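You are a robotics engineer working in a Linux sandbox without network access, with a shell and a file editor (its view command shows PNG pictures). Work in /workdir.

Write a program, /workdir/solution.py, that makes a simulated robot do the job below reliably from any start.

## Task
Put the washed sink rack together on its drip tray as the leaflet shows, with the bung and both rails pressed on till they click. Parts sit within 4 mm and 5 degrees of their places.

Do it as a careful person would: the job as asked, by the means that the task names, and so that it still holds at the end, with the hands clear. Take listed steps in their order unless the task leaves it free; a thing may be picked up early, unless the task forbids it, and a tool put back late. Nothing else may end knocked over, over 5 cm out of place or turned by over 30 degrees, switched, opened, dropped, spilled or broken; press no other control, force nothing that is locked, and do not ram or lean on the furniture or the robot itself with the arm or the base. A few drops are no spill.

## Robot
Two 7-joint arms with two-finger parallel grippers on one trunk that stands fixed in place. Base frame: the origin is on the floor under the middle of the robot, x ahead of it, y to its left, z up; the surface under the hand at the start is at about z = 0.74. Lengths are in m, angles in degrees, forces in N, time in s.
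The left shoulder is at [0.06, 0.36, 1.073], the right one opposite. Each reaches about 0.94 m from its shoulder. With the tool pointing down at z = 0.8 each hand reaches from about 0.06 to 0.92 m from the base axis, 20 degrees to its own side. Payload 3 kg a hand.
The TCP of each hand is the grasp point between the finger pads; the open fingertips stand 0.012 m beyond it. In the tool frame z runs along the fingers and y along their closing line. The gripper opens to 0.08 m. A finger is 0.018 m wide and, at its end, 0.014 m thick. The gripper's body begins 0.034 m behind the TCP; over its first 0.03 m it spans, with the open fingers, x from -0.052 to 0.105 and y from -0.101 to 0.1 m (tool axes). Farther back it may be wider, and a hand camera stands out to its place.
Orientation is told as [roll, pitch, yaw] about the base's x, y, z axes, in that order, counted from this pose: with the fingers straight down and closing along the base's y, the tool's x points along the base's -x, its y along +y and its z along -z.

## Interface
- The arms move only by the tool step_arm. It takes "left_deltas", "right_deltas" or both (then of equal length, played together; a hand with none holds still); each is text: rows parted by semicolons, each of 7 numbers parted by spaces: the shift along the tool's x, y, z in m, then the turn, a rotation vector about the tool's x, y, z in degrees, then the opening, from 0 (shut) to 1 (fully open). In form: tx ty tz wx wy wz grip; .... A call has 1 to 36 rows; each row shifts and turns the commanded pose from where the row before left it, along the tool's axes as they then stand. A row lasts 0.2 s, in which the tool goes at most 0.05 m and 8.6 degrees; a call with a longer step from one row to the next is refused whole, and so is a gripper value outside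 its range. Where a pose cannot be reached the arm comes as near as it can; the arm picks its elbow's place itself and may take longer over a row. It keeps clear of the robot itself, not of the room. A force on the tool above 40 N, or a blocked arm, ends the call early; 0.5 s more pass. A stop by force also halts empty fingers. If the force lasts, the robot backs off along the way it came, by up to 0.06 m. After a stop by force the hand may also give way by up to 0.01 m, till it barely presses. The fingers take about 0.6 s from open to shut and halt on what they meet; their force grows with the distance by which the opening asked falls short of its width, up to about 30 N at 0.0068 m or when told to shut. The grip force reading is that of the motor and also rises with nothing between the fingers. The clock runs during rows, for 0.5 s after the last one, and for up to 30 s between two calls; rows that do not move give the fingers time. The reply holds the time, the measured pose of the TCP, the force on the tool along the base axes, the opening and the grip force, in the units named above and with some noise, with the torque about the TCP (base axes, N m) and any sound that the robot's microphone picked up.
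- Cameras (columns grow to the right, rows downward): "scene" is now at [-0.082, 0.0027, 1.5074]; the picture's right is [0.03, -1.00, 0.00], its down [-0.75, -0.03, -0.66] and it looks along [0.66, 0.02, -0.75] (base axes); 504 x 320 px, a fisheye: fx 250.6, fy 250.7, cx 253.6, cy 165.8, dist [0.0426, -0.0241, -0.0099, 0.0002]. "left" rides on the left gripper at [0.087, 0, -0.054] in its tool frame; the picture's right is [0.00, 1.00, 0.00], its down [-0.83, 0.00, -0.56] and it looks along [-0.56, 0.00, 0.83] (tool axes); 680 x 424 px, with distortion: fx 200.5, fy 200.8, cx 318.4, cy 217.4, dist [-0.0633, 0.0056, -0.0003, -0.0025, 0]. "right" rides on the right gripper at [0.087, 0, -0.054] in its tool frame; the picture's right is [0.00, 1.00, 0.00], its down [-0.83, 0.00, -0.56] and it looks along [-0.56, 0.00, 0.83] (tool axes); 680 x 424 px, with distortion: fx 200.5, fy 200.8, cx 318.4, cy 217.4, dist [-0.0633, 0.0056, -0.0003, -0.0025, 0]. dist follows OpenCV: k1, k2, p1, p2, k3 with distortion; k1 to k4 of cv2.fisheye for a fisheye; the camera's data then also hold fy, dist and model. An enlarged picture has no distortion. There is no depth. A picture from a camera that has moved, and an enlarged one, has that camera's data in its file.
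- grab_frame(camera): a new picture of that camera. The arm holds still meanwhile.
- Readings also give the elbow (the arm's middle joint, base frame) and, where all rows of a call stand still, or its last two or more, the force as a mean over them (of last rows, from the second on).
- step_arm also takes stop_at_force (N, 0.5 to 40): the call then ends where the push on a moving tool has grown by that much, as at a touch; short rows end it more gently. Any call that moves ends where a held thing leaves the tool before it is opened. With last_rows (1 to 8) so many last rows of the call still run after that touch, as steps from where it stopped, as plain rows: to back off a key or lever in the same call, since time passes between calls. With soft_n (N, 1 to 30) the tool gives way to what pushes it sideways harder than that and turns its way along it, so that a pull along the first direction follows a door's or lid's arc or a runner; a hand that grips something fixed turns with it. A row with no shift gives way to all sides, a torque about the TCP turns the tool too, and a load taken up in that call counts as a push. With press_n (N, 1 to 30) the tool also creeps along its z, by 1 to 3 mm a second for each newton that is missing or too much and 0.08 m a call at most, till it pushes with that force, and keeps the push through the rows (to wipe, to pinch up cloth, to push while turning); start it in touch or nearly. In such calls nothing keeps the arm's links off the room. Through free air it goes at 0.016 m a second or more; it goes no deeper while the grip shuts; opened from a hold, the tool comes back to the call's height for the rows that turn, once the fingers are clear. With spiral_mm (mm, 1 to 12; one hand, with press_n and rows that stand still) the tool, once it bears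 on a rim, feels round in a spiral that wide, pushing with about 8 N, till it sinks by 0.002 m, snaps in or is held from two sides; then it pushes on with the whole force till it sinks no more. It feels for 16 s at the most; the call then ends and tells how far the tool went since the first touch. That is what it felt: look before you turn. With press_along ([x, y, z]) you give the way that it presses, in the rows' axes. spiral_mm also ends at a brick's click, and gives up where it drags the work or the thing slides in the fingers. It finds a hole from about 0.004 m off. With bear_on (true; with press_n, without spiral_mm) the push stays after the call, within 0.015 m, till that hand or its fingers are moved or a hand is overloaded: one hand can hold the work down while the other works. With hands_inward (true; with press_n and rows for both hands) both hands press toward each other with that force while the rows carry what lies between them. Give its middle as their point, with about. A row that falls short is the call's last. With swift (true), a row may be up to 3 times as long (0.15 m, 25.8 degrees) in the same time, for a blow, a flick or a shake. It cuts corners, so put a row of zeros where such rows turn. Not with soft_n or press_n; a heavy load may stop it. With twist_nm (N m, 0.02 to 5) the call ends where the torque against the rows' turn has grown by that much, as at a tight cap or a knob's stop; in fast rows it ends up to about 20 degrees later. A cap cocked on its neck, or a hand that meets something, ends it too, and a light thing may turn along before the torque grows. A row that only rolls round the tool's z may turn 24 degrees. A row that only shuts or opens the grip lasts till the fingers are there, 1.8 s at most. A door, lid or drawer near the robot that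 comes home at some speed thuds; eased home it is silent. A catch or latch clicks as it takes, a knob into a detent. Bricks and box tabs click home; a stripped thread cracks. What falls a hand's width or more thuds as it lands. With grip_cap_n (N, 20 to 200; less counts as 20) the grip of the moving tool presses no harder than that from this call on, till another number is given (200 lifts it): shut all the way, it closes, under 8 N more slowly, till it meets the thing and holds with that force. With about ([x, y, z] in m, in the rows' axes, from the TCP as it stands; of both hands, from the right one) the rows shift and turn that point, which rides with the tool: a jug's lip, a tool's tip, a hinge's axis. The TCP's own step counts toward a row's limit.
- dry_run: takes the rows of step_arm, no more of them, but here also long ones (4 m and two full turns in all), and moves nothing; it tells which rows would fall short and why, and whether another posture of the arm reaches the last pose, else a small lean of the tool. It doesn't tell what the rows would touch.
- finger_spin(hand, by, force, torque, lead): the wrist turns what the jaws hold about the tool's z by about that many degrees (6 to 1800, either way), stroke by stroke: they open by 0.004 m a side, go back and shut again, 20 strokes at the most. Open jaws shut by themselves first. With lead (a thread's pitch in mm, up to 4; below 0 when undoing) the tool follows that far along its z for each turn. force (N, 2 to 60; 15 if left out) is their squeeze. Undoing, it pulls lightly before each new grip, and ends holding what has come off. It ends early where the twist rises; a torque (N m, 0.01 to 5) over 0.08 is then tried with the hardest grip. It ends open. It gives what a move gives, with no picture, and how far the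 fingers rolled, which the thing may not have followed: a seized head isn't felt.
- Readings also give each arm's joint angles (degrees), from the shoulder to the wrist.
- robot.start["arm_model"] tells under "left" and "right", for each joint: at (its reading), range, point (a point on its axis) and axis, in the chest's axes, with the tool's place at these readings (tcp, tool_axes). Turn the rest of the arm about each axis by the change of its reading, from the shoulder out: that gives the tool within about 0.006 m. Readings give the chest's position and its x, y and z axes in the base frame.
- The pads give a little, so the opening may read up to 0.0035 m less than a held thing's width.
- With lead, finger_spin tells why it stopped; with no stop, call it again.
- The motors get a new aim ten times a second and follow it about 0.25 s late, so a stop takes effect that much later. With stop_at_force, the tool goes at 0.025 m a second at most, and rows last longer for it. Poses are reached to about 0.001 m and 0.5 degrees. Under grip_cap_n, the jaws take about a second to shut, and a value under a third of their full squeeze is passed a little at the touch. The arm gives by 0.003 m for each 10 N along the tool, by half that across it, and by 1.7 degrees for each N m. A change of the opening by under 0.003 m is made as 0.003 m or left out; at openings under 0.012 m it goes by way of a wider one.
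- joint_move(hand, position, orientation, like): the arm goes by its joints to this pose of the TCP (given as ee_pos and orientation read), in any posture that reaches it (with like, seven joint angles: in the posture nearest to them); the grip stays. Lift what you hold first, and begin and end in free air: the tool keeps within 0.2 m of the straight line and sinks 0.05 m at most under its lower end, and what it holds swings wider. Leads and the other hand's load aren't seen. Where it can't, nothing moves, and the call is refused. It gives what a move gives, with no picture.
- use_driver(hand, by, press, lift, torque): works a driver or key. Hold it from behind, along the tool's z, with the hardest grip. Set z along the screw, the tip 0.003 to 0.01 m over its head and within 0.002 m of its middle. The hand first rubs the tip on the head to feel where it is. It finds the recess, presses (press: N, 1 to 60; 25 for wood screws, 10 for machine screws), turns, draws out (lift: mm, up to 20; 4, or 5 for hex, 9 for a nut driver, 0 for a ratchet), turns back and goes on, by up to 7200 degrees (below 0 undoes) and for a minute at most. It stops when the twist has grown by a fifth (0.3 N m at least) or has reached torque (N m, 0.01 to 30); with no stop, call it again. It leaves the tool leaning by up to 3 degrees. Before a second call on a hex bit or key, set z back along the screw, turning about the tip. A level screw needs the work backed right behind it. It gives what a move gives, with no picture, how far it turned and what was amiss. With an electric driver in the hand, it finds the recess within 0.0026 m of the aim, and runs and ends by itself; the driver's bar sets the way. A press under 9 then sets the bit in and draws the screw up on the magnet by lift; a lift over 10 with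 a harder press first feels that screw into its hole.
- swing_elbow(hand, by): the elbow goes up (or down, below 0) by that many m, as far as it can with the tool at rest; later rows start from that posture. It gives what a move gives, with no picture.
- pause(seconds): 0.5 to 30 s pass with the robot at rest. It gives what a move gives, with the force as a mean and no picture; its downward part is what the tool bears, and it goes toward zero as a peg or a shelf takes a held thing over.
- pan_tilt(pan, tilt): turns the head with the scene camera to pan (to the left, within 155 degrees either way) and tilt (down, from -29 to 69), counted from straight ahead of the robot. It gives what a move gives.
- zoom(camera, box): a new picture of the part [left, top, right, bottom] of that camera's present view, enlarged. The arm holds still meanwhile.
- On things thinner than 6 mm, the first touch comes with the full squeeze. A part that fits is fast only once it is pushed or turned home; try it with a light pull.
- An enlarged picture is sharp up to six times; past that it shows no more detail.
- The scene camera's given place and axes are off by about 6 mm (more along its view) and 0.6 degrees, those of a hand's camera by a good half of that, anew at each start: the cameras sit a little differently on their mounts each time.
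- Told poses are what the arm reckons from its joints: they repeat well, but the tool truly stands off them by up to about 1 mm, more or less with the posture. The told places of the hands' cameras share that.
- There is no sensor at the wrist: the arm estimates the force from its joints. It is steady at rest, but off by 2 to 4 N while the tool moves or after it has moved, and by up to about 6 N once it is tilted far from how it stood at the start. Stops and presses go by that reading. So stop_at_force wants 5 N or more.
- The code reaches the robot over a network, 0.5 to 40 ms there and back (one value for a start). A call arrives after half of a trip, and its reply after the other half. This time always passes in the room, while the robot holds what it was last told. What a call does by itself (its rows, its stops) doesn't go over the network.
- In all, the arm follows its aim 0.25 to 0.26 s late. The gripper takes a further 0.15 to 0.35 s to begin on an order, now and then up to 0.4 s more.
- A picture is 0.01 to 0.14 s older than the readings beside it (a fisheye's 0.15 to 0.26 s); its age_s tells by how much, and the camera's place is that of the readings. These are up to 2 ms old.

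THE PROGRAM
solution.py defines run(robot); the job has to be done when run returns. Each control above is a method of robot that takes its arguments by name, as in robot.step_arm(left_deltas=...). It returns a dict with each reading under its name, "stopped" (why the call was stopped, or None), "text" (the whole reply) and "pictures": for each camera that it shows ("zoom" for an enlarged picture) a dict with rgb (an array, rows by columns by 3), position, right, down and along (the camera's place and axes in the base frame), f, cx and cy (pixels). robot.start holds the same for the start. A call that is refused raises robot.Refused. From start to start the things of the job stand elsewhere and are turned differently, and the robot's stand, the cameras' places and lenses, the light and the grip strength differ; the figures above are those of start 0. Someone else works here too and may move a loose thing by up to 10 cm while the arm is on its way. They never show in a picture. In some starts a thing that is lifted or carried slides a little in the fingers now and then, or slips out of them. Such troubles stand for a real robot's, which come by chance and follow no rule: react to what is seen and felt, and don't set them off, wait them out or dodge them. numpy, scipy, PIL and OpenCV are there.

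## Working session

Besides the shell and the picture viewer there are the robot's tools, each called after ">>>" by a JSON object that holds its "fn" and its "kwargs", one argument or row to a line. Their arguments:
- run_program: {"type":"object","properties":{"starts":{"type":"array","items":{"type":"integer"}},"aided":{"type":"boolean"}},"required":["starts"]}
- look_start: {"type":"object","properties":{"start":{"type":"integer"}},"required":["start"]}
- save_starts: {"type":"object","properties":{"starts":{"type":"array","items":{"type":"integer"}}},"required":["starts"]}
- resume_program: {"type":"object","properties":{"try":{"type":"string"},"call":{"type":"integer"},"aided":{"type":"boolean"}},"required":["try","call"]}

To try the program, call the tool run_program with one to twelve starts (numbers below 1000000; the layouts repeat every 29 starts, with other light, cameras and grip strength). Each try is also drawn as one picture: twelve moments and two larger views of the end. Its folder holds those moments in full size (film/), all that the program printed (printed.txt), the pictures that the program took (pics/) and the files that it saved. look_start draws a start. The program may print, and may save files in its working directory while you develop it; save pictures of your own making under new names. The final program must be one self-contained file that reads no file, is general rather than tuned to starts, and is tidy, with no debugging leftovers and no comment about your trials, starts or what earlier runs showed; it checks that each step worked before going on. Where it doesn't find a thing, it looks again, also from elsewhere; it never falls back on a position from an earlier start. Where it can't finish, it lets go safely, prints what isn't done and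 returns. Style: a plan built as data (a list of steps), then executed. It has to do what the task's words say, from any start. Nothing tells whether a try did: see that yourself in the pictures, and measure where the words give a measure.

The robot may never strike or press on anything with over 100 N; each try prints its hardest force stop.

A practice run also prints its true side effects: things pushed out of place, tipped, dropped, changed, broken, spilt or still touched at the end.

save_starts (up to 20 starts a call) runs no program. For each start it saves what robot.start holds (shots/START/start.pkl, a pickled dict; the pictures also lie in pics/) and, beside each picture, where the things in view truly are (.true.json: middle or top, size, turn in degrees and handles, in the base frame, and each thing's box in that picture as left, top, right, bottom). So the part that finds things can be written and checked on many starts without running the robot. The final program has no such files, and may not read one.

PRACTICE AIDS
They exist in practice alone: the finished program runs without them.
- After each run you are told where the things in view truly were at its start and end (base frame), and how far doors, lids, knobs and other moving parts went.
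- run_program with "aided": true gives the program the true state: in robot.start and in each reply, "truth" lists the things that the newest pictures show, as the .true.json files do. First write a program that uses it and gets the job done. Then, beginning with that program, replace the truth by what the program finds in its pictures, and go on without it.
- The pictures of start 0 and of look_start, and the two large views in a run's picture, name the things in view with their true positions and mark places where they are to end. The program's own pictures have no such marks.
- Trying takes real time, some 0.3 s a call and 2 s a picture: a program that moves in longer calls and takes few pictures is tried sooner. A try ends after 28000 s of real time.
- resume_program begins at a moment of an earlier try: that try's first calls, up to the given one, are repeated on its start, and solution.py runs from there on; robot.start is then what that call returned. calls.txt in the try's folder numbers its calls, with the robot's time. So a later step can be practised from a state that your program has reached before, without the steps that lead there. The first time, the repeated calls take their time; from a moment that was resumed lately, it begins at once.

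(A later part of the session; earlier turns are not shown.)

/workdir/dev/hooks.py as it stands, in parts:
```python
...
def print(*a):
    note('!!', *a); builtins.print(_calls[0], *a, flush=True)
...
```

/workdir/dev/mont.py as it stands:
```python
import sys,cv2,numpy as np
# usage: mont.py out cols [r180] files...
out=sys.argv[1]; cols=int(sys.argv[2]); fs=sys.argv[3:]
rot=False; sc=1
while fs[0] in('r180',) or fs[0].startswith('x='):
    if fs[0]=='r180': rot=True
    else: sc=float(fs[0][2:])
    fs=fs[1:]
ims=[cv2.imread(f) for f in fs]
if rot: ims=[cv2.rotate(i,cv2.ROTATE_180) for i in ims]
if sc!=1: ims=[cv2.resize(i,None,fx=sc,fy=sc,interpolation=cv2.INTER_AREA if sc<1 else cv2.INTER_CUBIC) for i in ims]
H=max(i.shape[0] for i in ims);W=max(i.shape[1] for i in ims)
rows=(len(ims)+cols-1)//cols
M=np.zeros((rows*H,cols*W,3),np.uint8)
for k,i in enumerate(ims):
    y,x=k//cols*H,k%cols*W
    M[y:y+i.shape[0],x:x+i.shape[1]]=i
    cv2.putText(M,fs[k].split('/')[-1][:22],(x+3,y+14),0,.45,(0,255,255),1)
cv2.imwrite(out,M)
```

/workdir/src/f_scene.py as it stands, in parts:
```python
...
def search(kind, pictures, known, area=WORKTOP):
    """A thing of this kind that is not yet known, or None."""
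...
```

```bash
cd /workdir && python3 dev/mont.py /tmp/m.jpg 2 runs/020_start1/o_201.jpg runs/020_start1/o_208.jpg runs/020_start1/o_212.jpg runs/020_start1/o_219.jpg; grep -E "^(20[4-9]|21[0-9]) " runs/020_start1/track.txt | cut -c1-200
```

```text
204 left [0. 0. 0.] [-0.7 -0.1  1.3] [ 0.1 -0.2  0. ] {} False
205 left [ 0.  0. 20.] [-0.4 -0.5  0.3] [ 0.  -0.2  0. ] {} False
206 left [-219.  -279.    32.7] [-1.5  0.2 -0.3] [-0.1 -0.1  0.1] {} False
207 left [0. 0. 0.] [-1.5  0.3 -0.4] [-0.1 -0.   0.1] {} False
209 left [ -1.2  -0.8 -10.2] [-1.1 -0.3  0.1] [-0.1 -0.1 -0. ] {} False
210 left [  0.    0.  -15.5] [-0.1 -0.1  7. ] [-0.7 -0.5  0.3] {'stop_at_force': 8} True
211 left [-0.  0. -7.] [-0.3  0.2  6.8] [-0.6 -0.3  0.4] {'stop_at_force': 11} True
213 left [0. 0. 0.] [ 6.7  0.6 -4.3] [ 1.1 -0.3 -0.1] {'press_n': 10, 'spiral_mm': 5, 'press_along': [-0.005663649444258607, -0.6333673924537667, 0.7738305171362065]} False
214 left [ 0.   0.  -1.9] [-0.1 -0.1  1.9] [-0.  -0.1 -0. ] {'stop_at_force': 8} False
215 left [0.  0.  1.9] [-0.2 -0.2  0. ] [0. 0. 0.] {} False
216 left [0. 0. 0.] [-0.7  0.2  0.2] [0. 0. 0.] {} False
217 left [-15.9  -0.4  19.3] [-0.6 -2.9 -2.5] [0.  0.  0.1] {} False
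218 left [0.6 2.9 2.5] [ 0.1 -0.9 -0.3] [0. 0. 0.] {} False
```

View /tmp/m.jpg

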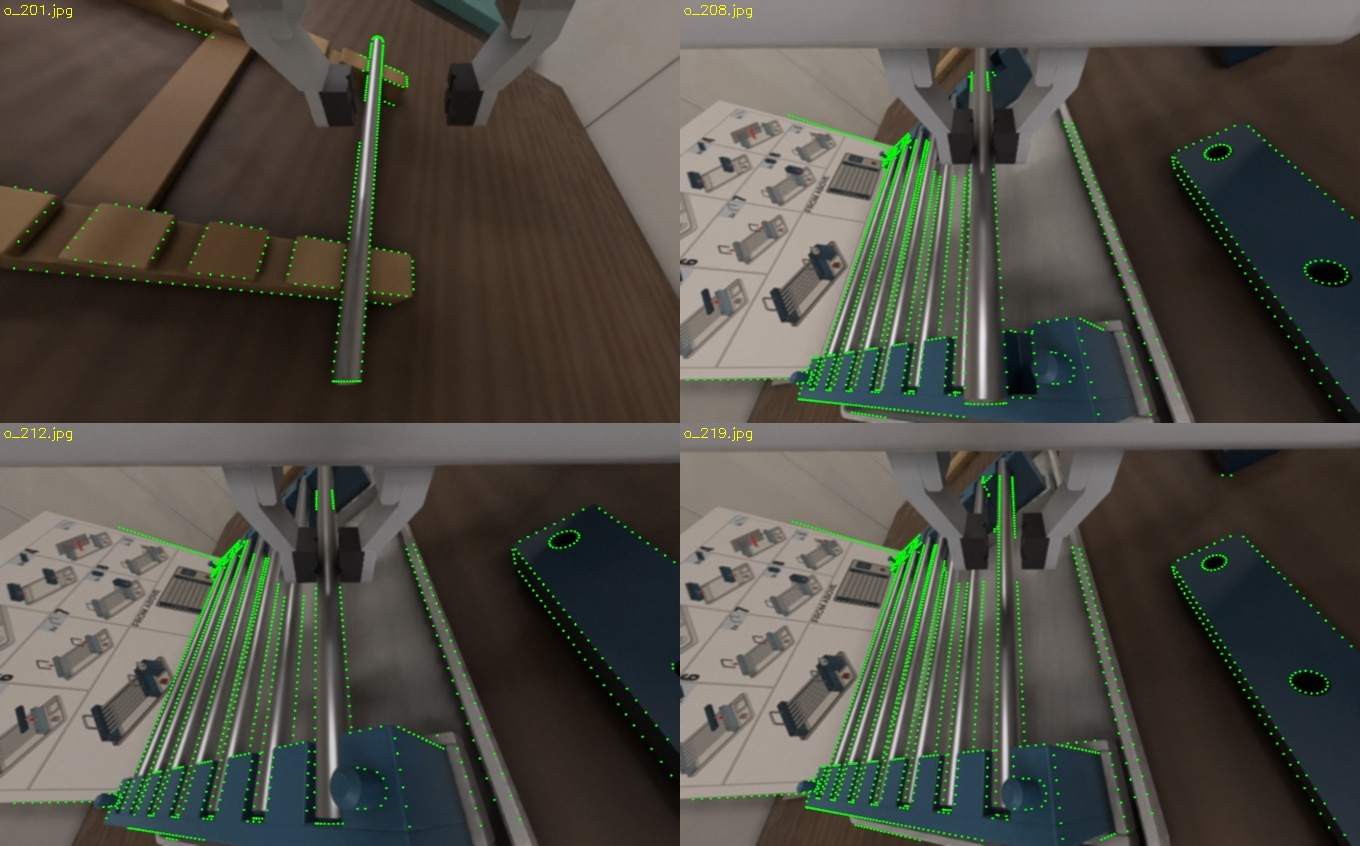

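```bash
cd /workdir && grep -n -A32 "== right hoop" runs/020_start2/notes.txt | cut -c1-200; grep -E "^(29[0-9]|30[0-5]) " runs/020_start2/track.txt | cut -c1-200; ls runs/020_start2/o_29* runs/020_start2/o_30*; grep -A1 -E "^(29[5-9]|30[0-2]) " runs/020_start2/replies.txt | cut -c1-900
```

```text
220:279 == right hoop
221-279 take hoop right 0.9 [-0.4  0.  68. ] [18.9  2.6 -7.6  0. ] [ 0.3  0.  -8.   0. ]
222-282   sees holder 0.75 [-0.2  0.1 -0.2] 0.56 158 1.0
223-282   sees block 1.0 [ 0.3 -0.3 -0. ] 0.81 233 0.99
224-284 before take [0.  0.2 0.  0.  0.  0.1] 0.8 140
225-287 gripped 5.0 [-0.   0.7  0.1 -0.1  0.1 -0.2] [ 0.1 -0.3 -1. ]
226-291 in hand [ 0.7 -0.2  0.2  0.   0.5 -0.2] 0.7 92
227-291 rack [ 1.6 -2.4  0. ] 0.03 [776.   97.5] 0.75 311
228-291 base [-0.2 -0.1  0. ] -0.03 0.79 109
229-294 !! right hoop: the right arm does not get where it should
230-297 in hand [ 1.4 -0.1  0.4  0.2  1.1  0. ] 0.67 93
231-300 !! right hoop: the right arm does not get where it should
232-304 in hand [ 0.3  0.1  0.1 -0.4  0.2 -0. ] 0.74 94
233-306 set down [-0.7 -0.1  6.8  0.1  0.2 -0.1] [1.6 0.6 1.4]
234-309 take hoop right 0.9 [-0.4  0.  68. ] [19.   2.6 -7.6  0. ] [ 0.4  0.1 -8.   0. ]
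235-311   sees holder 0.75 [-0.2  0.1 -0.1] 0.57 154 1.0
236-311   sees block 1.0 [ 2.1 -0.5 -0.3] 0.77 232 0.98
237-313 before take [0.  0.2 0.  0.  0.  0. ] 0.88 135
238-316 gripped 5.0 [0.3 0.3 0.2 0.1 0.  0.4] [-0.3 -0.7  0.2]
239-319 in hand [ 0.6 -0.   0.2 -0.3  0.6 -0.1] 0.83 99
240-319 rack [-0.2  0.1  0. ] -0.05 [775.9  97.6] 0.72 303
241-319 base [-0.3 -0.   0. ] -0.02 0.75 101
242-321 down [ 1.5  0.4 13.9] [ 1.2 -0.8 -0.8]
243-322 down [ 1.5  0.7 13.8] [ 1.6 -0.6 -0.4]
244-323 in hand [-0.  -0.1 -0.   0.9 -0.1  0.4] 0.9 82
245-323 down [ 1.4 -0.5 13.8] [ 1.6 -0.6 -0.4]
246-323 SPIRAL
247-325 down [-3.8  2.4 -1.9] [ 0.7 -2.9  8.2]
248-330 rack [-3.9 -1.1  0.9] -1.23 [773.7  96.5] 0.73 333
249-330 after [-0.1 -1.2  0.1  0.1  0.   0.1] 0.56 104
250-330 == holder
251-330 take holder right 0.9 [33.5  0.  83. ] [83.6 -0.   0.   0. ] [89.1  0.  -0.   0. ]
252-332   sees tray 0.5 [ 0.7 -1.  -0.1] 0.72 523 0.86
290 right [ 1.9 -0.7  1.4] [ 0.4 -0.1 -0.2] [-0.1 -0.   0.1] {} False
292 right [  1.9 -14.3  -9.2] [0.7 0.1 3.6] [0.1 0.2 0.4] {} False
293 right [-0.7 -0.1 -3.6] [ 0.8 -0.1  3.3] [ 0.  -0.3 -0.2] {} False
294 right [-0.8  0.1 -3.3] [0.7 0.3 3.2] [-0.1 -0.4 -0.2] {} False
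295 right [  77.3 -343.9  -49.8] [-2.2 -0.5 -9.7] [-0.1  0.4 -0.1] {} False
296 right [2.2 0.5 9.7] [-0.   0.5  0.3] [ 0.1 -0.  -0.1] {} False
298 right [  1.2   0.5 -11.3] [0.8 0.  8.8] [-0.1  0.   0. ] {} False
299 right [-0.8 -0.  -8.8] [ 1.7 -0.9  8.4] [-0.1 -0.7  0.1] {} False
300 right [-1.7  0.9 -8.4] [ 2.3 -0.2  7.9] [ 0.2 -0.7  0.1] {} False
301 right [-2.3  0.2  4.1] [ -4.1   0.8 -16.1] [0.2 1.  0. ] {} False
302 right [ 4.1 -0.8 16.1] [-0.4  0.4 -9.3] [-0.1  0.4  0.1] {} False
303 right [ 0.4 -0.4  9.3] [-0.6  0.1  0. ] [-0.1  0.4  0.1] {} False
305 right [  0.3   0.  -11.9] [-0.3 -0.6  0.9] [-0.   0.1 -0.2] {} False
runs/020_start2/o_291.jpg
runs/020_start2/o_297.jpg
runs/020_start2/o_304.jpg
295 step_arm {'right_deltas': '25 rows'}
   t: 720.0 left_ee_pos: [0.4786, 0.4702, 1.0193] left_orientation: [-0.1, -0.5, -0.1] left_force: [0.7, -1.3, -2.1] left_mean force: [0.64, -1.34, -2.09] left_moment: [0.03, 0.08, 0.1] left_opening: 0.0106 left_grip_force: 0.1 left_joint angles: [-16.0, -16.2, 1.2, 144.6, 0.7, 51.2, -15.4] left_elbow: [0.0519, 0.3559, 1.399] right_ee_pos: [0.8524, -0.3266, 0.8225] right_orientation: [0.1, -8.0, 18.9] right_force: [0.8, -0.9, 0.5] right_mean force: [1.11, -0.79, 0.56] right_moment: [0.21, 0.07, 0.19] right_opening: 0.005 right_grip_force: 40.7 right_joint angles: [-8.0, 60.7, 15.7, 64.2, -14.4, 49.2, -11.2] right_elbow: [0.3752, -0.3821, 1.1579] right joints allow a turn about the tool's z of: [150.0, -210.0] chest position: [-0.0002, 0.0001, 1.0731] chest axes: [[1.0, 0.0, 0.0], [0.0, 1.0, 0.0], [0.0, 0.0, 1.0]] head pan, tilt: [25.0, 67.8]
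296 step_arm {'right_deltas': '3 rows'}
   t: 721.2 left_ee_pos: [0.4786, 0.4702, 1.0193] left_orientation: [-0.1, -0.5, -0.1] left_force: [0.6, -1.4, -1.9] left_mean force: [0.64, -1.37, -2.0] left_moment: [0.02, 0.13, 0.04] left_opening: 0.0106 left_grip_force: 0.0 left_joint angles: [-16.0, -16.2, 1.2, 144.6, 0.7, 51.2, -15.4] left_elbow: [0.0519, 0.3559, 1.399] right_ee_pos: [0.8546, -0.3256, 0.8325] right_orientation: [0.2, -8.5, 18.9] right_force: [0.7, -0.7, 0.9] right_mean force: [0.73, -0.81, 0.85] right_moment: [0.14, 0.02, 0.14] right_opening: 0.005 right_grip_force: 41.6 right_joint angles: [-8.1, 60.0, 16.0, 64.2, -14.2, 49.5, -11.3] right_elbow: [0.373, -0.3819, 1.1621] right joints allow a turn about the tool's z of: [150.0, -210.0] chest position: [-0.0002, 0.0001, 1.0731] chest axes: [[1.0, 0.0, 0.0], [0.0, 1.0, 0.0], [0.0, 0.0, 1.0]] head pan, tilt: [25.0, 67.8]
297 zoom {'camera': 'right', 'box': [146, 137, 481, 346]}
   1.88 times; it has an f, cx and cy of its own
298 step_arm {'right_deltas': '6 rows'}
   t: 723.0 left_ee_pos: [0.4782, 0.4704, 1.0194] left_orientation: [-0.1, -0.5, -0.1] left_force: [0.6, -1.0, -2.0] left_mean force: [0.69, -1.03, -1.97] left_moment: [0.0, 0.17, 0.07] left_opening: 0.0106 left_grip_force: 0.0 left_joint angles: [-16.0, -16.2, 1.2, 144.6, 0.7, 51.2, -15.4] left_elbow: [0.0519, 0.3559, 1.399] right_ee_pos: [0.8566, -0.3256, 0.8297] right_orientation: [0.0, -9.4, 19.1] right_force: [-2.4, -1.5, 12.4] right_mean force: [-2.73, -1.68, 12.61] right_moment: [-0.08, 0.22, 0.07] right_opening: 0.005 right_grip_force: 40.8 right_joint angles: [-8.2, 60.3, 16.0, 64.5, -14.2, 48.1, -11.5] right_elbow: [0.374, -0.382, 1.1599] right joints allow a turn about the tool's z of: [150.0, -210.0] chest position: [-0.0006, 0.0002, 1.0731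] chest axes: [[1.0, 0.0, 0.0004], [0.0, 1.0, -0.0001], [-0.0004, 0.0001, 1.0]] head pan, tilt: [25.0, 67.8]
299 step_arm {'right_deltas': '6 rows'}
   t: 724.7 left_ee_pos: [0.4779, 0.4704, 1.0195] left_orientation: [-0.1, -0.5, -0.1] left_force: [0.6, -1.1, -2.0] left_mean force: [0.67, -1.01, -1.97] left_moment: [0.0, 0.15, 0.08] left_opening: 0.0106 left_grip_force: 0.0 left_joint angles: [-16.0, -16.2, 1.2, 144.6, 0.7, 51.2, -15.4] left_elbow: [0.0519, 0.3559, 1.399] right_ee_pos: [0.8575, -0.3265, 0.8293] right_orientation: [-0.2, -10.1, 19.2] right_force: [-3.0, -2.0, 24.1] right_mean force: [-3.35, -2.05, 24.22] right_moment: [-0.03, 0.09, 0.18] right_opening: 0.005 right_grip_force: 41.2 right_joint angles: [-8.3, 60.3, 15.9, 64.9, -14.3, 47.0, -11.6] right_elbow: [0.3741, -0.3831, 1.1612] right joints allow a turn about the tool's z of: [150.0, -210.0] chest position: [-0.0007, 0.0002, 1.073] chest axes: [[1.0, 0.0, 0.0007], [0.0, 1.0, -0.0002], [-0.0007, 0.0002, 1.0]] head pan, tilt: [25.0, 67.8]
300 step_arm {'right_deltas': '6 rows'}
   t: 726.4 left_ee_pos: [0.4775, 0.4704, 1.0194] left_orientation: [-0.1, -0.5, -0.1] left_force: [0.7, -1.0, -1.9] left_mean force: [0.67, -1.0, -1.97] left_moment: [0.0, 0.15, 0.07] left_opening: 0.0106 left_grip_force: 0.1 left_joint angles: [-16.0, -16.2, 1.2, 144.6, 0.7, 51.2, -15.4] left_elbow: [0.0519, 0.3559, 1.399] right_ee_pos: [0.8581, -0.3258, 0.8288] right_orientation: [0.1, -10.2, 19.1] right_force: [-2.3, -2.3, 34.7] right_mean force: [-2.9, -2.33, 34.63] right_moment: [0.08, -0.04, 0.23] right_opening: 0.005 right_grip_force: 41.1 right_joint angles: [-8.3, 60.6, 16.0, 64.5, -14.0, 47.1, -11.7] right_elbow: [0.3742, -0.383, 1.1591] right joints allow a turn about the tool's z of: [150.0, -210.0] chest position: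 [-0.001, 0.0003, 1.073] chest axes: [[1.0, 0.0, 0.001], [0.0, 1.0, -0.0003], [-0.001, 0.0003, 1.0]] head pan, tilt: [25.0, 67.8]
301 step_arm {'right_deltas': '5 rows'}
   t: 727.9 left_ee_pos: [0.4782, 0.4703, 1.0192] left_orientation: [-0.1, -0.5, -0.1] left_force: [0.6, -0.7, -2.3] left_mean force: [0.55, -0.64, -2.27] left_moment: [0.15, 0.2, 0.05] left_opening: 0.0106 left_grip_force: 0.0 left_joint angles: [-16.0, -16.2, 1.2, 144.6, 0.7, 51.2, -15.4] left_elbow: [0.0519, 0.3559, 1.399] right_ee_pos: [0.8517, -0.3248, 0.8168] right_orientation: [0.6, -8.6, 19.0] right_force: [-1.7, -1.0, 13.7] right_mean force: [-1.96, -1.01, 13.79] right_moment: [0.09, 0.12, 0.11] right_opening: 0.005 right_grip_force: 41.1 right_joint angles: [-8.1, 61.1, 15.8, 64.8, -13.9, 47.9, -11.6] right_elbow: [0.3751, -0.3821, 1.1559] right joints allow a turn about the tool's z of: [150.0, -210.0] chest position: [-0.0004, 0.0001, 1.073] chest axes: [[1.0, 0.0, 0.0004], [0.0, 1.0, -0.0001], [-0.0004, 0.0001, 1.0]] head pan, tilt: [25.0, 67.8]
302 step_arm {'right_deltas': '3 rows'}
   t: 729.0 left_ee_pos: [0.4786, 0.4702, 1.0191] left_orientation: [-0.1, -0.5, -0.1] left_force: [0.7, -0.8, -2.2] left_mean force: [0.63, -0.84, -2.17] left_moment: [0.13, 0.2, -0.07] left_opening: 0.0106 left_grip_force: 0.0 left_joint angles: [-16.0, -16.2, 1.2, 144.6, 0.7, 51.2, -15.4] left_elbow: [0.0519, 0.3559, 1.399] right_ee_pos: [0.8554, -0.3252, 0.8236] right_orientation: [0.2, -9.1, 19.1] right_force: [1.2, -0.3, -1.5] right_mean force: [1.02, -0.38, -1.4] right_moment: [0.03, 0.15, 0.09] right_opening: 0.005 right_grip_force: 41.0 right_joint angles: [-8.0, 60.7, 15.7, 64.4, -13.9, 48.0, -11.6] right_elbow: [0.3752, -0.3819, 1.1581] right joints allow a turn about the tool's z of: [150.0, -210.0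] chest position: [0.0, 0.0002, 1.073] chest axes: [[1.0, 0.0, 0.0], [0.0, 1.0, 0.0], [0.0, 0.0, 1.0]] head pan, tilt: [25.0, 67.8]
```

```bash
cd /workdir && grep -A1 -E "^(289|29[0-4]|31[7-9]|32[0-5]) " runs/020_start2/replies.txt | grep -oE "^[0-9]+ .*|right_ee_pos: [^]]*\]|right_orientation: [^]]*\]|right_mean force: [^]]*\]|right_moment: [^]]*\]|right_joint angles: [^]]*\]" | paste -sd' ' | sed -E 's/ ([0-9]{3} (step|zoom))/\n\1/g'; python3 dev/mont.py /tmp/m.jpg 2 runs/020_start2/o_291.jpg runs/020_start2/o_319.jpg runs/020_start2/o_323.jpg runs/020_start2/o_330.jpg
```

```text
289 step_arm {'right_deltas': '25 rows'} right_ee_pos: [0.7727, 0.0325, 0.8866] right_orientation: [0.0, -7.9, 0.7] right_mean force: [1.82, -1.39, -0.81] right_moment: [0.28, 0.14, -0.03] right_joint angles: [23.6, 61.3, 11.6, 52.1, -15.9, 60.9, 34.9]
290 step_arm {'right_deltas': '3 rows'} right_ee_pos: [0.775, 0.0317, 0.8878] right_orientation: [0.0, -7.9, 0.7] right_mean force: [1.34, -0.69, -1.24] right_moment: [0.21, 0.14, 0.02] right_joint angles: [23.6, 61.7, 11.6, 51.1, -15.8, 61.5, 34.7]
291 zoom {'camera': 'right', 'box': [133, 135, 473, 347]}
292 step_arm {'right_deltas': '10 rows'} right_ee_pos: [0.7773, 0.0176, 0.8824] right_orientation: [0.2, -8.2, 0.7] right_mean force: [1.5, -0.72, 3.13] right_moment: [0.1, 0.31, 0.09] right_joint angles: [22.2, 60.0, 11.5, 55.2, -15.8, 58.8, 34.1]
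293 step_arm {'right_deltas': '3 rows'} right_ee_pos: [0.7774, 0.0174, 0.8821] right_orientation: [0.1, -8.7, 0.2] right_mean force: [1.62, -0.13, 8.26] right_moment: [0.07, 0.3, 0.0] right_joint angles: [22.3, 59.6, 11.2, 56.1, -16.0, 57.8, 34.9]
294 step_arm {'right_deltas': '3 rows'} right_ee_pos: [0.7773, 0.0178, 0.882] right_orientation: [0.0, -8.8, 0.2] right_mean force: [1.5, 0.07, 12.04] right_moment: [-0.06, 0.1, 0.05] right_joint angles: [22.4, 59.7, 11.1, 56.0, -16.1, 57.9, 35.0]
317 step_arm {'right_deltas': '8 rows'} right_ee_pos: [0.856, -0.3258, 0.832] right_orientation: [0.0, -8.0, 18.3] right_mean force: [0.86, -0.47, -1.33] right_moment: [0.15, 0.03, 0.06] right_joint angles: [-6.6, 60.4, 14.0, 63.1, -12.5, 50.3, -11.3]
318 step_arm {'right_deltas': '25 rows'} right_ee_pos: [0.7766, 0.03, 0.8861] right_orientation: [-0.2, -7.9, -0.4] right_mean force: [0.78, -1.79, -1.72] right_moment: [0.21, 0.11, 0.11] right_joint angles: [24.2, 62.3, 10.3, 50.1, -14.8, 61.9, 35.2]
319 zoom {'camera': 'right', 'box': [133, 136, 472, 348]}
320 step_arm {'right_deltas': '10 rows'} right_ee_pos: [0.777, 0.0179, 0.877] right_orientation: [-0.4, -8.6, -0.3] right_mean force: [1.29, -0.48, -0.9] right_moment: [0.02, 0.04, 0.09] right_joint angles: [23.2, 60.2, 9.9, 55.4, -15.3, 58.1, 35.3]
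321 step_arm {'right_deltas': '15 rows', 'stop_at_force': 8} right_ee_pos: [0.7774, 0.0182, 0.8759] right_orientation: [-0.5, -8.6, -0.3] right_moment: [0.13, 0.12, 0.07] right_joint angles: [23.3, 60.5, 9.8, 55.0, -15.2, 58.3, 35.3]
322 step_arm {'right_deltas': '13 rows', 'stop_at_force': 11} right_ee_pos: [0.7774, 0.0185, 0.8758] right_orientation: [-0.5, -8.6, -0.3] right_moment: [0.1, 0.07, 0.05] right_joint angles: [23.4, 60.5, 9.7, 55.0, -15.2, 58.2, 35.3]
323 zoom {'camera': 'right', 'box': [152, 140, 483, 346]}
324 step_arm {'right_deltas': '2 rows', 'press_n': 10, 'spiral_mm': 5, 'press_along': '1 rows'} right_ee_pos: [0.7716, 0.0214, 0.8601] right_orientation: [-0.6, -8.9, -0.4] right_mean force: [0.26, -0.04, 6.61] right_moment: [0.01, 0.08, 0.04] right_joint angles: [24.1, 60.5, 8.8, 57.3, -15.1, 55.7, 36.2]
325 step_arm {'right_deltas': '1 rows', 'stop_at_force': 8} right_ee_pos: [0.7717, 0.0215, 0.8601] right_orientation: [-0.6, -9.0, -0.5] right_moment: [0.03, 0.14, 0.03] right_joint angles: [24.0, 60.5, 8.8, 57.3, -15.1, 55.6, 36.2]
```

View /tmp/m.jpg

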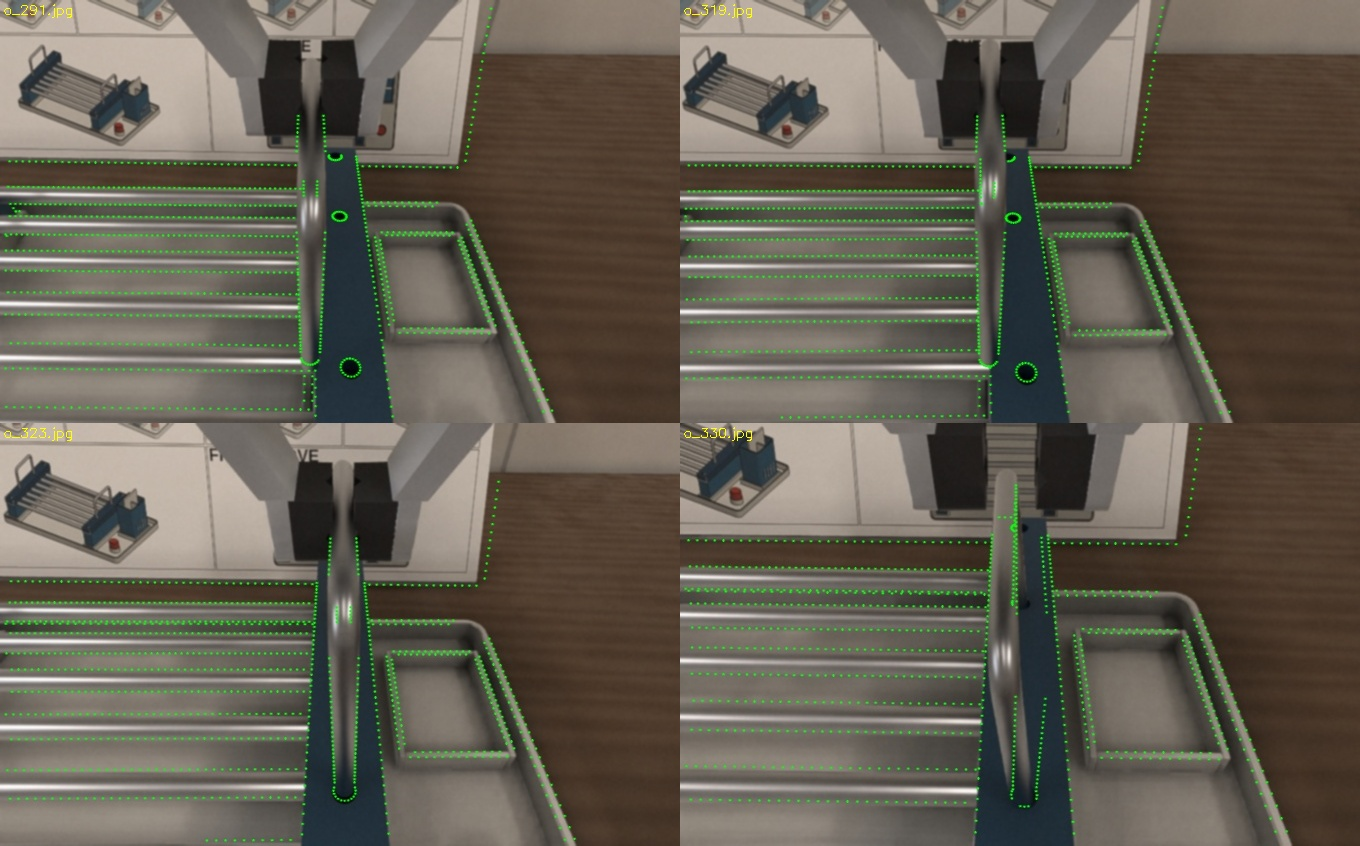

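```bash
cd /workdir && python3 dev/mont.py /tmp/m.jpg 2 runs/020_start2/o_284.jpg runs/020_start2/o_291.jpg runs/020_start2/o_297.jpg runs/020_start2/o_304.jpg; cat dev/off.py
```

```text
import sys,glob,json,time,pickle
sys.path.insert(0,"/workdir/dev"); from build import source; exec(source(True))
np.set_printoptions(precision=2,suppress=True,linewidth=170)
def truth(s):
    T={}
    for c in ('scene','right','left'):
        for t in json.load(open(f'/workdir/shots/{s}/pics/000_{c}.true.json'))['things']: T[(t['name'],tuple(t['centre']))]=t
    K={'rack end':'end','rack rod':'rod','plate hoop':'hoop','chopstick holder':'holder','cross divider':'divider','drain bung':'bung','clamp rail':'rail'}
    return [Thing(K[t['name']],shift(t['centre'][0]*1000,t['centre'][1]*1000,{'rack rod':759,'plate hoop':744}.get(t['name'],740))@spin(Z,t['yaw']+90*(-1 if t['name']=='rack rod' else 1))) for t in T.values()]
def survey_data(run):
    s=int(run.split('start')[1])
    class R: start=pickle.load(open(f'/workdir/shots/{s}/start.pkl','rb'))
    arms={h:Arm(R,h) for h in('left','right')}; pics={h:[] for h in arms}
    for (h,p0,p1),fn in zip(pickle.load(open(f'/workdir/runs/{run}/log.pkl','rb')),sorted(glob.glob(f'/workdir/runs/{run}/pics/*zoom.png'))):
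        j=json.load(open(fn[:-4]+'.json')); j['rgb']=cv2.imread(fn)[:,:,::-1]; arms[h].pose=p0; pics[h].append(Picture(j,arms[h]))
    return s,arms,pics
def overlay(pic,things,scale=1):
    im=np.clip(pic.rgb,0,255).astype(np.uint8)[:,:,::-1].copy()
    if scale!=1: im=cv2.resize(im,None,fx=scale,fy=scale,interpolation=cv2.INTER_CUBIC)
    for t in things:
        P,_,_=model_edges(t,pic,things)
        for u,v in (pic.pixels(P)+.5)*scale-.5: cv2.circle(im,(int(u*8),int(v*8)),5,(0,255,0),-1,cv2.LINE_AA,3)
    return cv2.rotate(im,cv2.ROTATE_180)
def sheet(fn,ims,cols):
    H,W=ims[0].shape[:2]; M=np.zeros((-(-len(ims)//cols)*H,cols*W,3),np.uint8)
    for k,i in enumerate(ims): M[k//cols*H:k//cols*H+i.shape[0],k%cols*W:k%cols*W+i.shape[1]]=i[:H,:W]
    cv2.imwrite(fn,M)
def note(*a): print(*a)
def show(*a): pass
_calls=[0]
class _A: pass
def pic_name(run,n):
    ps=sorted(int(f[-7:-4]) for f in glob.glob(f'/workdir/runs/{run}/p_*.pkl')); zs=sorted(glob.glob(f'/workdir/runs/{run}/pics/*_zoom.png'))
    return zs[-len(ps):][ps.index(n)][:-4]
def load_pic(run,n,arm=None):
    d=pickle.load(open(f'/workdir/runs/{run}/p_{n:03d}.pkl','rb')); fn=pic_name(run,n)
    if arm is None: arm=_A(); vars(arm).update(d)
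    else: arm.pose,arm.opening=d['pose'],d['opening']
    j=json.load(open(fn+'.json')); j['rgb']=cv2.imread(fn+'.png')[:,:,::-1]; return Picture(j,arm)
def load_things(run,n,tag=''): return [Thing(k,p) for k,p in pickle.load(open(f'/workdir/runs/{run}/t_{n:03d}{tag}.pkl','rb'))]
def survey_of(run):
    if run.startswith('012'): return survey_data(run)
    s=int(run.split('start')[1]); ns=sorted(int(f[-7:-4]) for f in glob.glob(f'/workdir/runs/{run}/p_*.pkl'))[:10]
    arms={}; pics={'right':[],'left':[]}
    for n in ns:
        d=pickle.load(open(f'/workdir/runs/{run}/p_{n:03d}.pkl','rb')); h=d['side']
        if h not in arms: arms[h]=_A(); vars(arms[h]).update(d); arms[h].mount=d['told_mount']; arms[h].zoom=1.0
        pics[h].append(load_pic(run,n,arms[h]))
    return s,arms,pics
```

View /tmp/m.jpg

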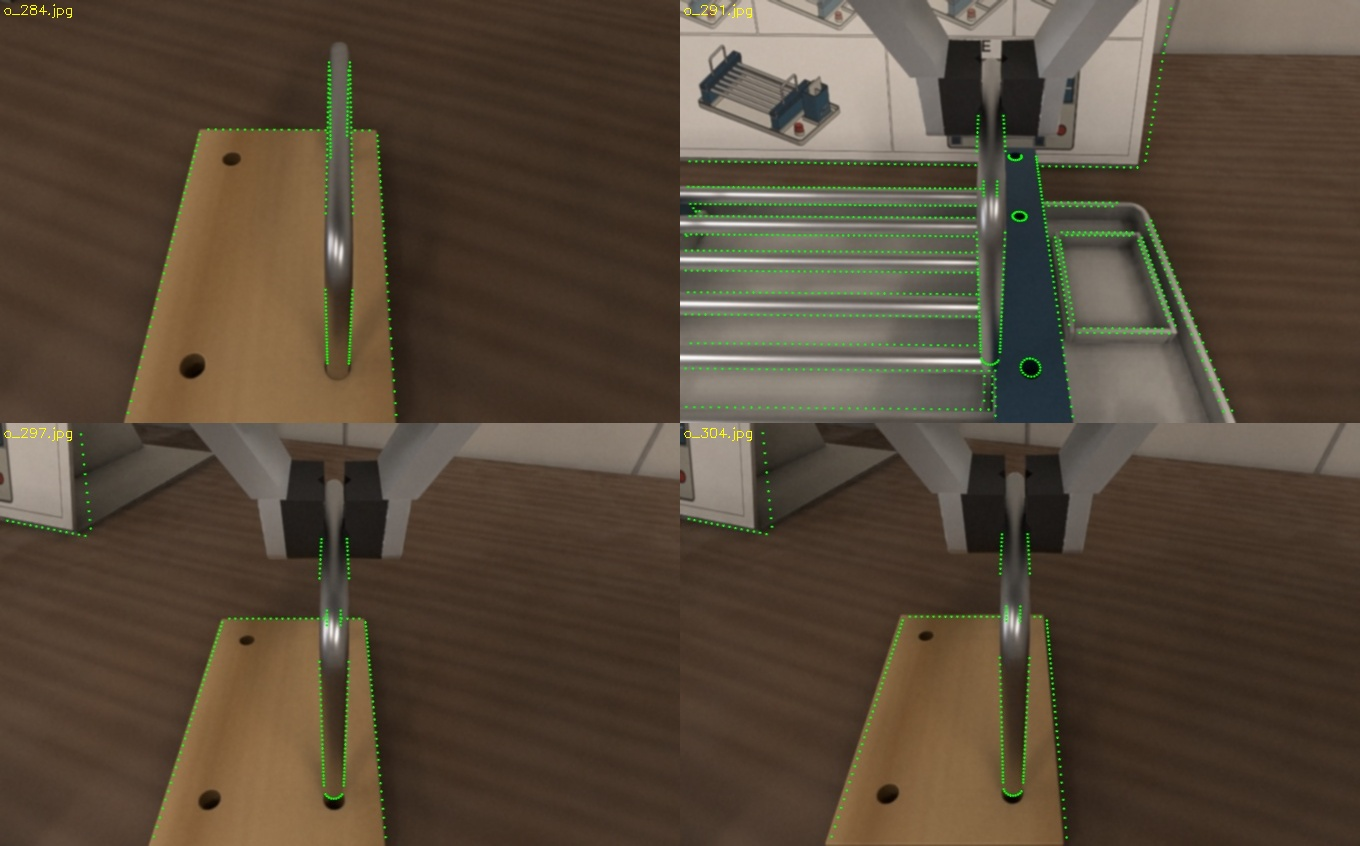

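```bash
cd /workdir && for r in runs/018_start8 runs/020_start*; do echo $r; python3 - $r <<'E'
import sys,re
cur=''
for l in open(sys.argv[1]+'/notes.txt'):
    if ' == ' in l: cur=l.split('==')[1].strip()
    m=re.search(r'in hand \[(.*)\] (.*)',l)
    if m:
        v=[float(x) for x in m[1].split()]
        if max(map(abs,v))>1.2 or float(m[2].split()[0])<0.6: print('  ',cur,l.strip())
    if 'LOST' in l or '!!' in l: print('  ',cur,l.strip()[:150])
E
done; cat runs/020_start2/calls.txt | sed -n 285,293p | cut -c1-200
```

```text
runs/018_start8
   left rail 220 LOST rail [607.5 -41.8 740. ]
   left hoop 300 in hand [-1.4  0.1 -0.6  0.3 -1.4  0. ] 0.82 84
   divider 355 !! real 688 placed 16
runs/020_start0
   left hoop 269 in hand [ 1.4  1.5 -0.  -1.9  1.  -1.5] 0.82 91
   left hoop 280 !! left hoop: the hoop does not sit in its place
   divider 355 !! real 1028 placed 16
runs/020_start1
   divider 348 !! real 982 placed 16
runs/020_start2
   left end 66 in hand [ 0.2 -0.4 -1.5 -0.4 -0.1  0.3] 0.92 162
   left end 83 in hand [ 0.5  0.2 15.2 -0.2 -0.2  0.1] 0.96 186
   left hoop 272 in hand [ 1.5  0.5  0.6 -0.1  1.  -0.2] 0.82 84
   right hoop 294 !! right hoop: the right arm does not get where it should
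   right hoop 297 in hand [ 1.4 -0.1  0.4  0.2  1.1  0. ] 0.67 93
   right hoop 300 !! right hoop: the right arm does not get where it should
   divider 366 !! real 1018 placed 16
runs/020_start3
   rod 4 147 !! rod 4: the left arm was stopped: stopped in row 6 (left hand): the held thing left the tool; the commanded pose is now the measured one
   rod 4 149 LOST rod [781.  421.8 759. ]
   rod 4 153 !! rod 4: no hand can get at the rod
   rod 4 154 !! rod 4: no hand can get at the rod
   rod 4 155 !! rod 4: no hand can get at the rod
   rod 4 156 !! rod 4: no hand can get at the rod
   rod 4 156 !! Traceback (most recent call last):
   rod 4 156 !! real 567 placed 6
285 697.2 s step_arm
286 699.1 s step_arm
287 700.6 s step_arm
288 702.7 s step_arm
289 708.2 s step_arm
290 709.3 s step_arm
291 709.3 s zoom
292 712.3 s step_arm
293 713.4 s step_arm
```

```bash
cd /workdir && sed -n '/== left end/,/== rod 1/p' runs/020_start2/notes.txt | grep -v sees | cut -c1-160;  grep -E "^(7[5-9]|8[0-9]) " runs/020_start2/track.txt | cut -c1-160; python3 dev/mont.py /tmp/m.jpg 2 runs/020_start2/o_066.jpg runs/020_start2/o_083.jpg; grep -A1 -E "^(8[0-2]) " runs/020_start2/replies.txt | grep -oE "^[0-9]+ .*|left_opening: [^ ]*|left_grip_force: [^ ]*|head pan.*"
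```

```text
56 == left end
56 take end right 3.5 [26.  0. 42.] [175.4  -5.2 -15.7   0. ] [180.1   0.  -16.    0. ]
60 before take [ 0.  -0.6  0.5  0.  -0.   0. ] 0.8 267
63 gripped 23.8 [ 0.3  0.2  0.1 -0.3 -0.1 -0. ] [ 1.4 -0.5  0.8]
66 in hand [ 0.2 -0.4 -1.5 -0.4 -0.1  0.3] 0.92 162
68 set down [-0.1 -0.4  0.4 -0.  -0.2  0.3] [1.6 0.2 0.7]
71 take end left 0.1 [ 0.  0. 42.] [ 0.1  0.  -0.   0. ] [ 0.1  0.  -0.   0. ]
77 before take [ 0.9 -0.   0.1 -0.   0.  -0.1] 0.94 256
80 gripped 23.8 [ 0.2  0.8 -0.3 -0.  -0.3 -0.1] [ 0.2 -0.1  1.5]
83 in hand [ 0.5  0.2 15.2 -0.2 -0.2  0.1] 0.96 186
83 rack [-1.   0.1  0.7] -0.15 [774.8  99.4] 0.75 237
83 base [ 0.1  0.1 -0. ] 0.09 0.81 236
85 down [ 0.6  1.4 10.5] [-0.5 -0.7 -0.6]
86 down [0.5 0.5 0.4] [0.3 0.5 4.3]
90 rack [2.8 0.7 0.8] -0.36 [776.6 100.1] 0.69 297
90 after [-1.6  0.  -0.3  0.  -0.2  0.2] 0.92 253
90 == rod 1
76 left [  -2.9   -0.7 -102. ] [-0.2  0.8  0.6] [-0.  -0.3  0.2] {} False
78 left [ -0.9   0.  -25. ] [-0.1  0.7  0.5] [-0.  -0.3  0.1] {} False
79 left [  0.   0. -25.] [-0.2  0.9  0.2] [-0.  -0.3  0.1] {'stop_at_force': 12} False
80 left [0. 0. 0.] [-0.2  0.8  0.3] [-0.  -0.3  0.1] {} False
81 left [ 0.  0. 20.] [-0.3  0.3  0.7] [-0.  -0.3  0.1] {} False
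82 left [  0.7 139.8   3.9] [-0.4  1.   0.7] [ 0.  -0.1  0.2] {} False
84 left [-0.4 30.   5.9] [0.3 0.6 0.5] [ 0.2 -0.2  0.2] {} False
85 left [  0.    0.  -16.1] [ 0.3  1.2 12.5] [ 0.1 -0.2 -0.1] {'stop_at_force': 8} True
86 left [  0.    0.  -12.5] [0.5 0.3 2.4] [ 0.1  0.1 -0.2] {'stop_at_force': 11} False
87 left [0.  0.  2.4] [0.5 0.3 0.1] [ 0.  -0.  -0.1] {} False
88 left [0. 0. 0.] [0.5 0.3 0.2] [ 0.  -0.  -0.1] {} False
89 left [-0.1  0.1 25. ] [0.5 0.1 0.1] [ 0.  -0.  -0.1] {} False
80 step_arm {'left_deltas': '3 rows'}
left_opening: 0.0238
left_grip_force: 40.5
head pan, tilt: [25.0, 67.8]
81 step_arm {'left_deltas': '8 rows'}
left_opening: 0.0234
left_grip_force: 41.0
head pan, tilt: [25.0, 67.8]
82 step_arm {'left_deltas': '12 rows'}
left_opening: 0.0234
left_grip_force: 41.3
head pan, tilt: [25.0, 67.8]
```

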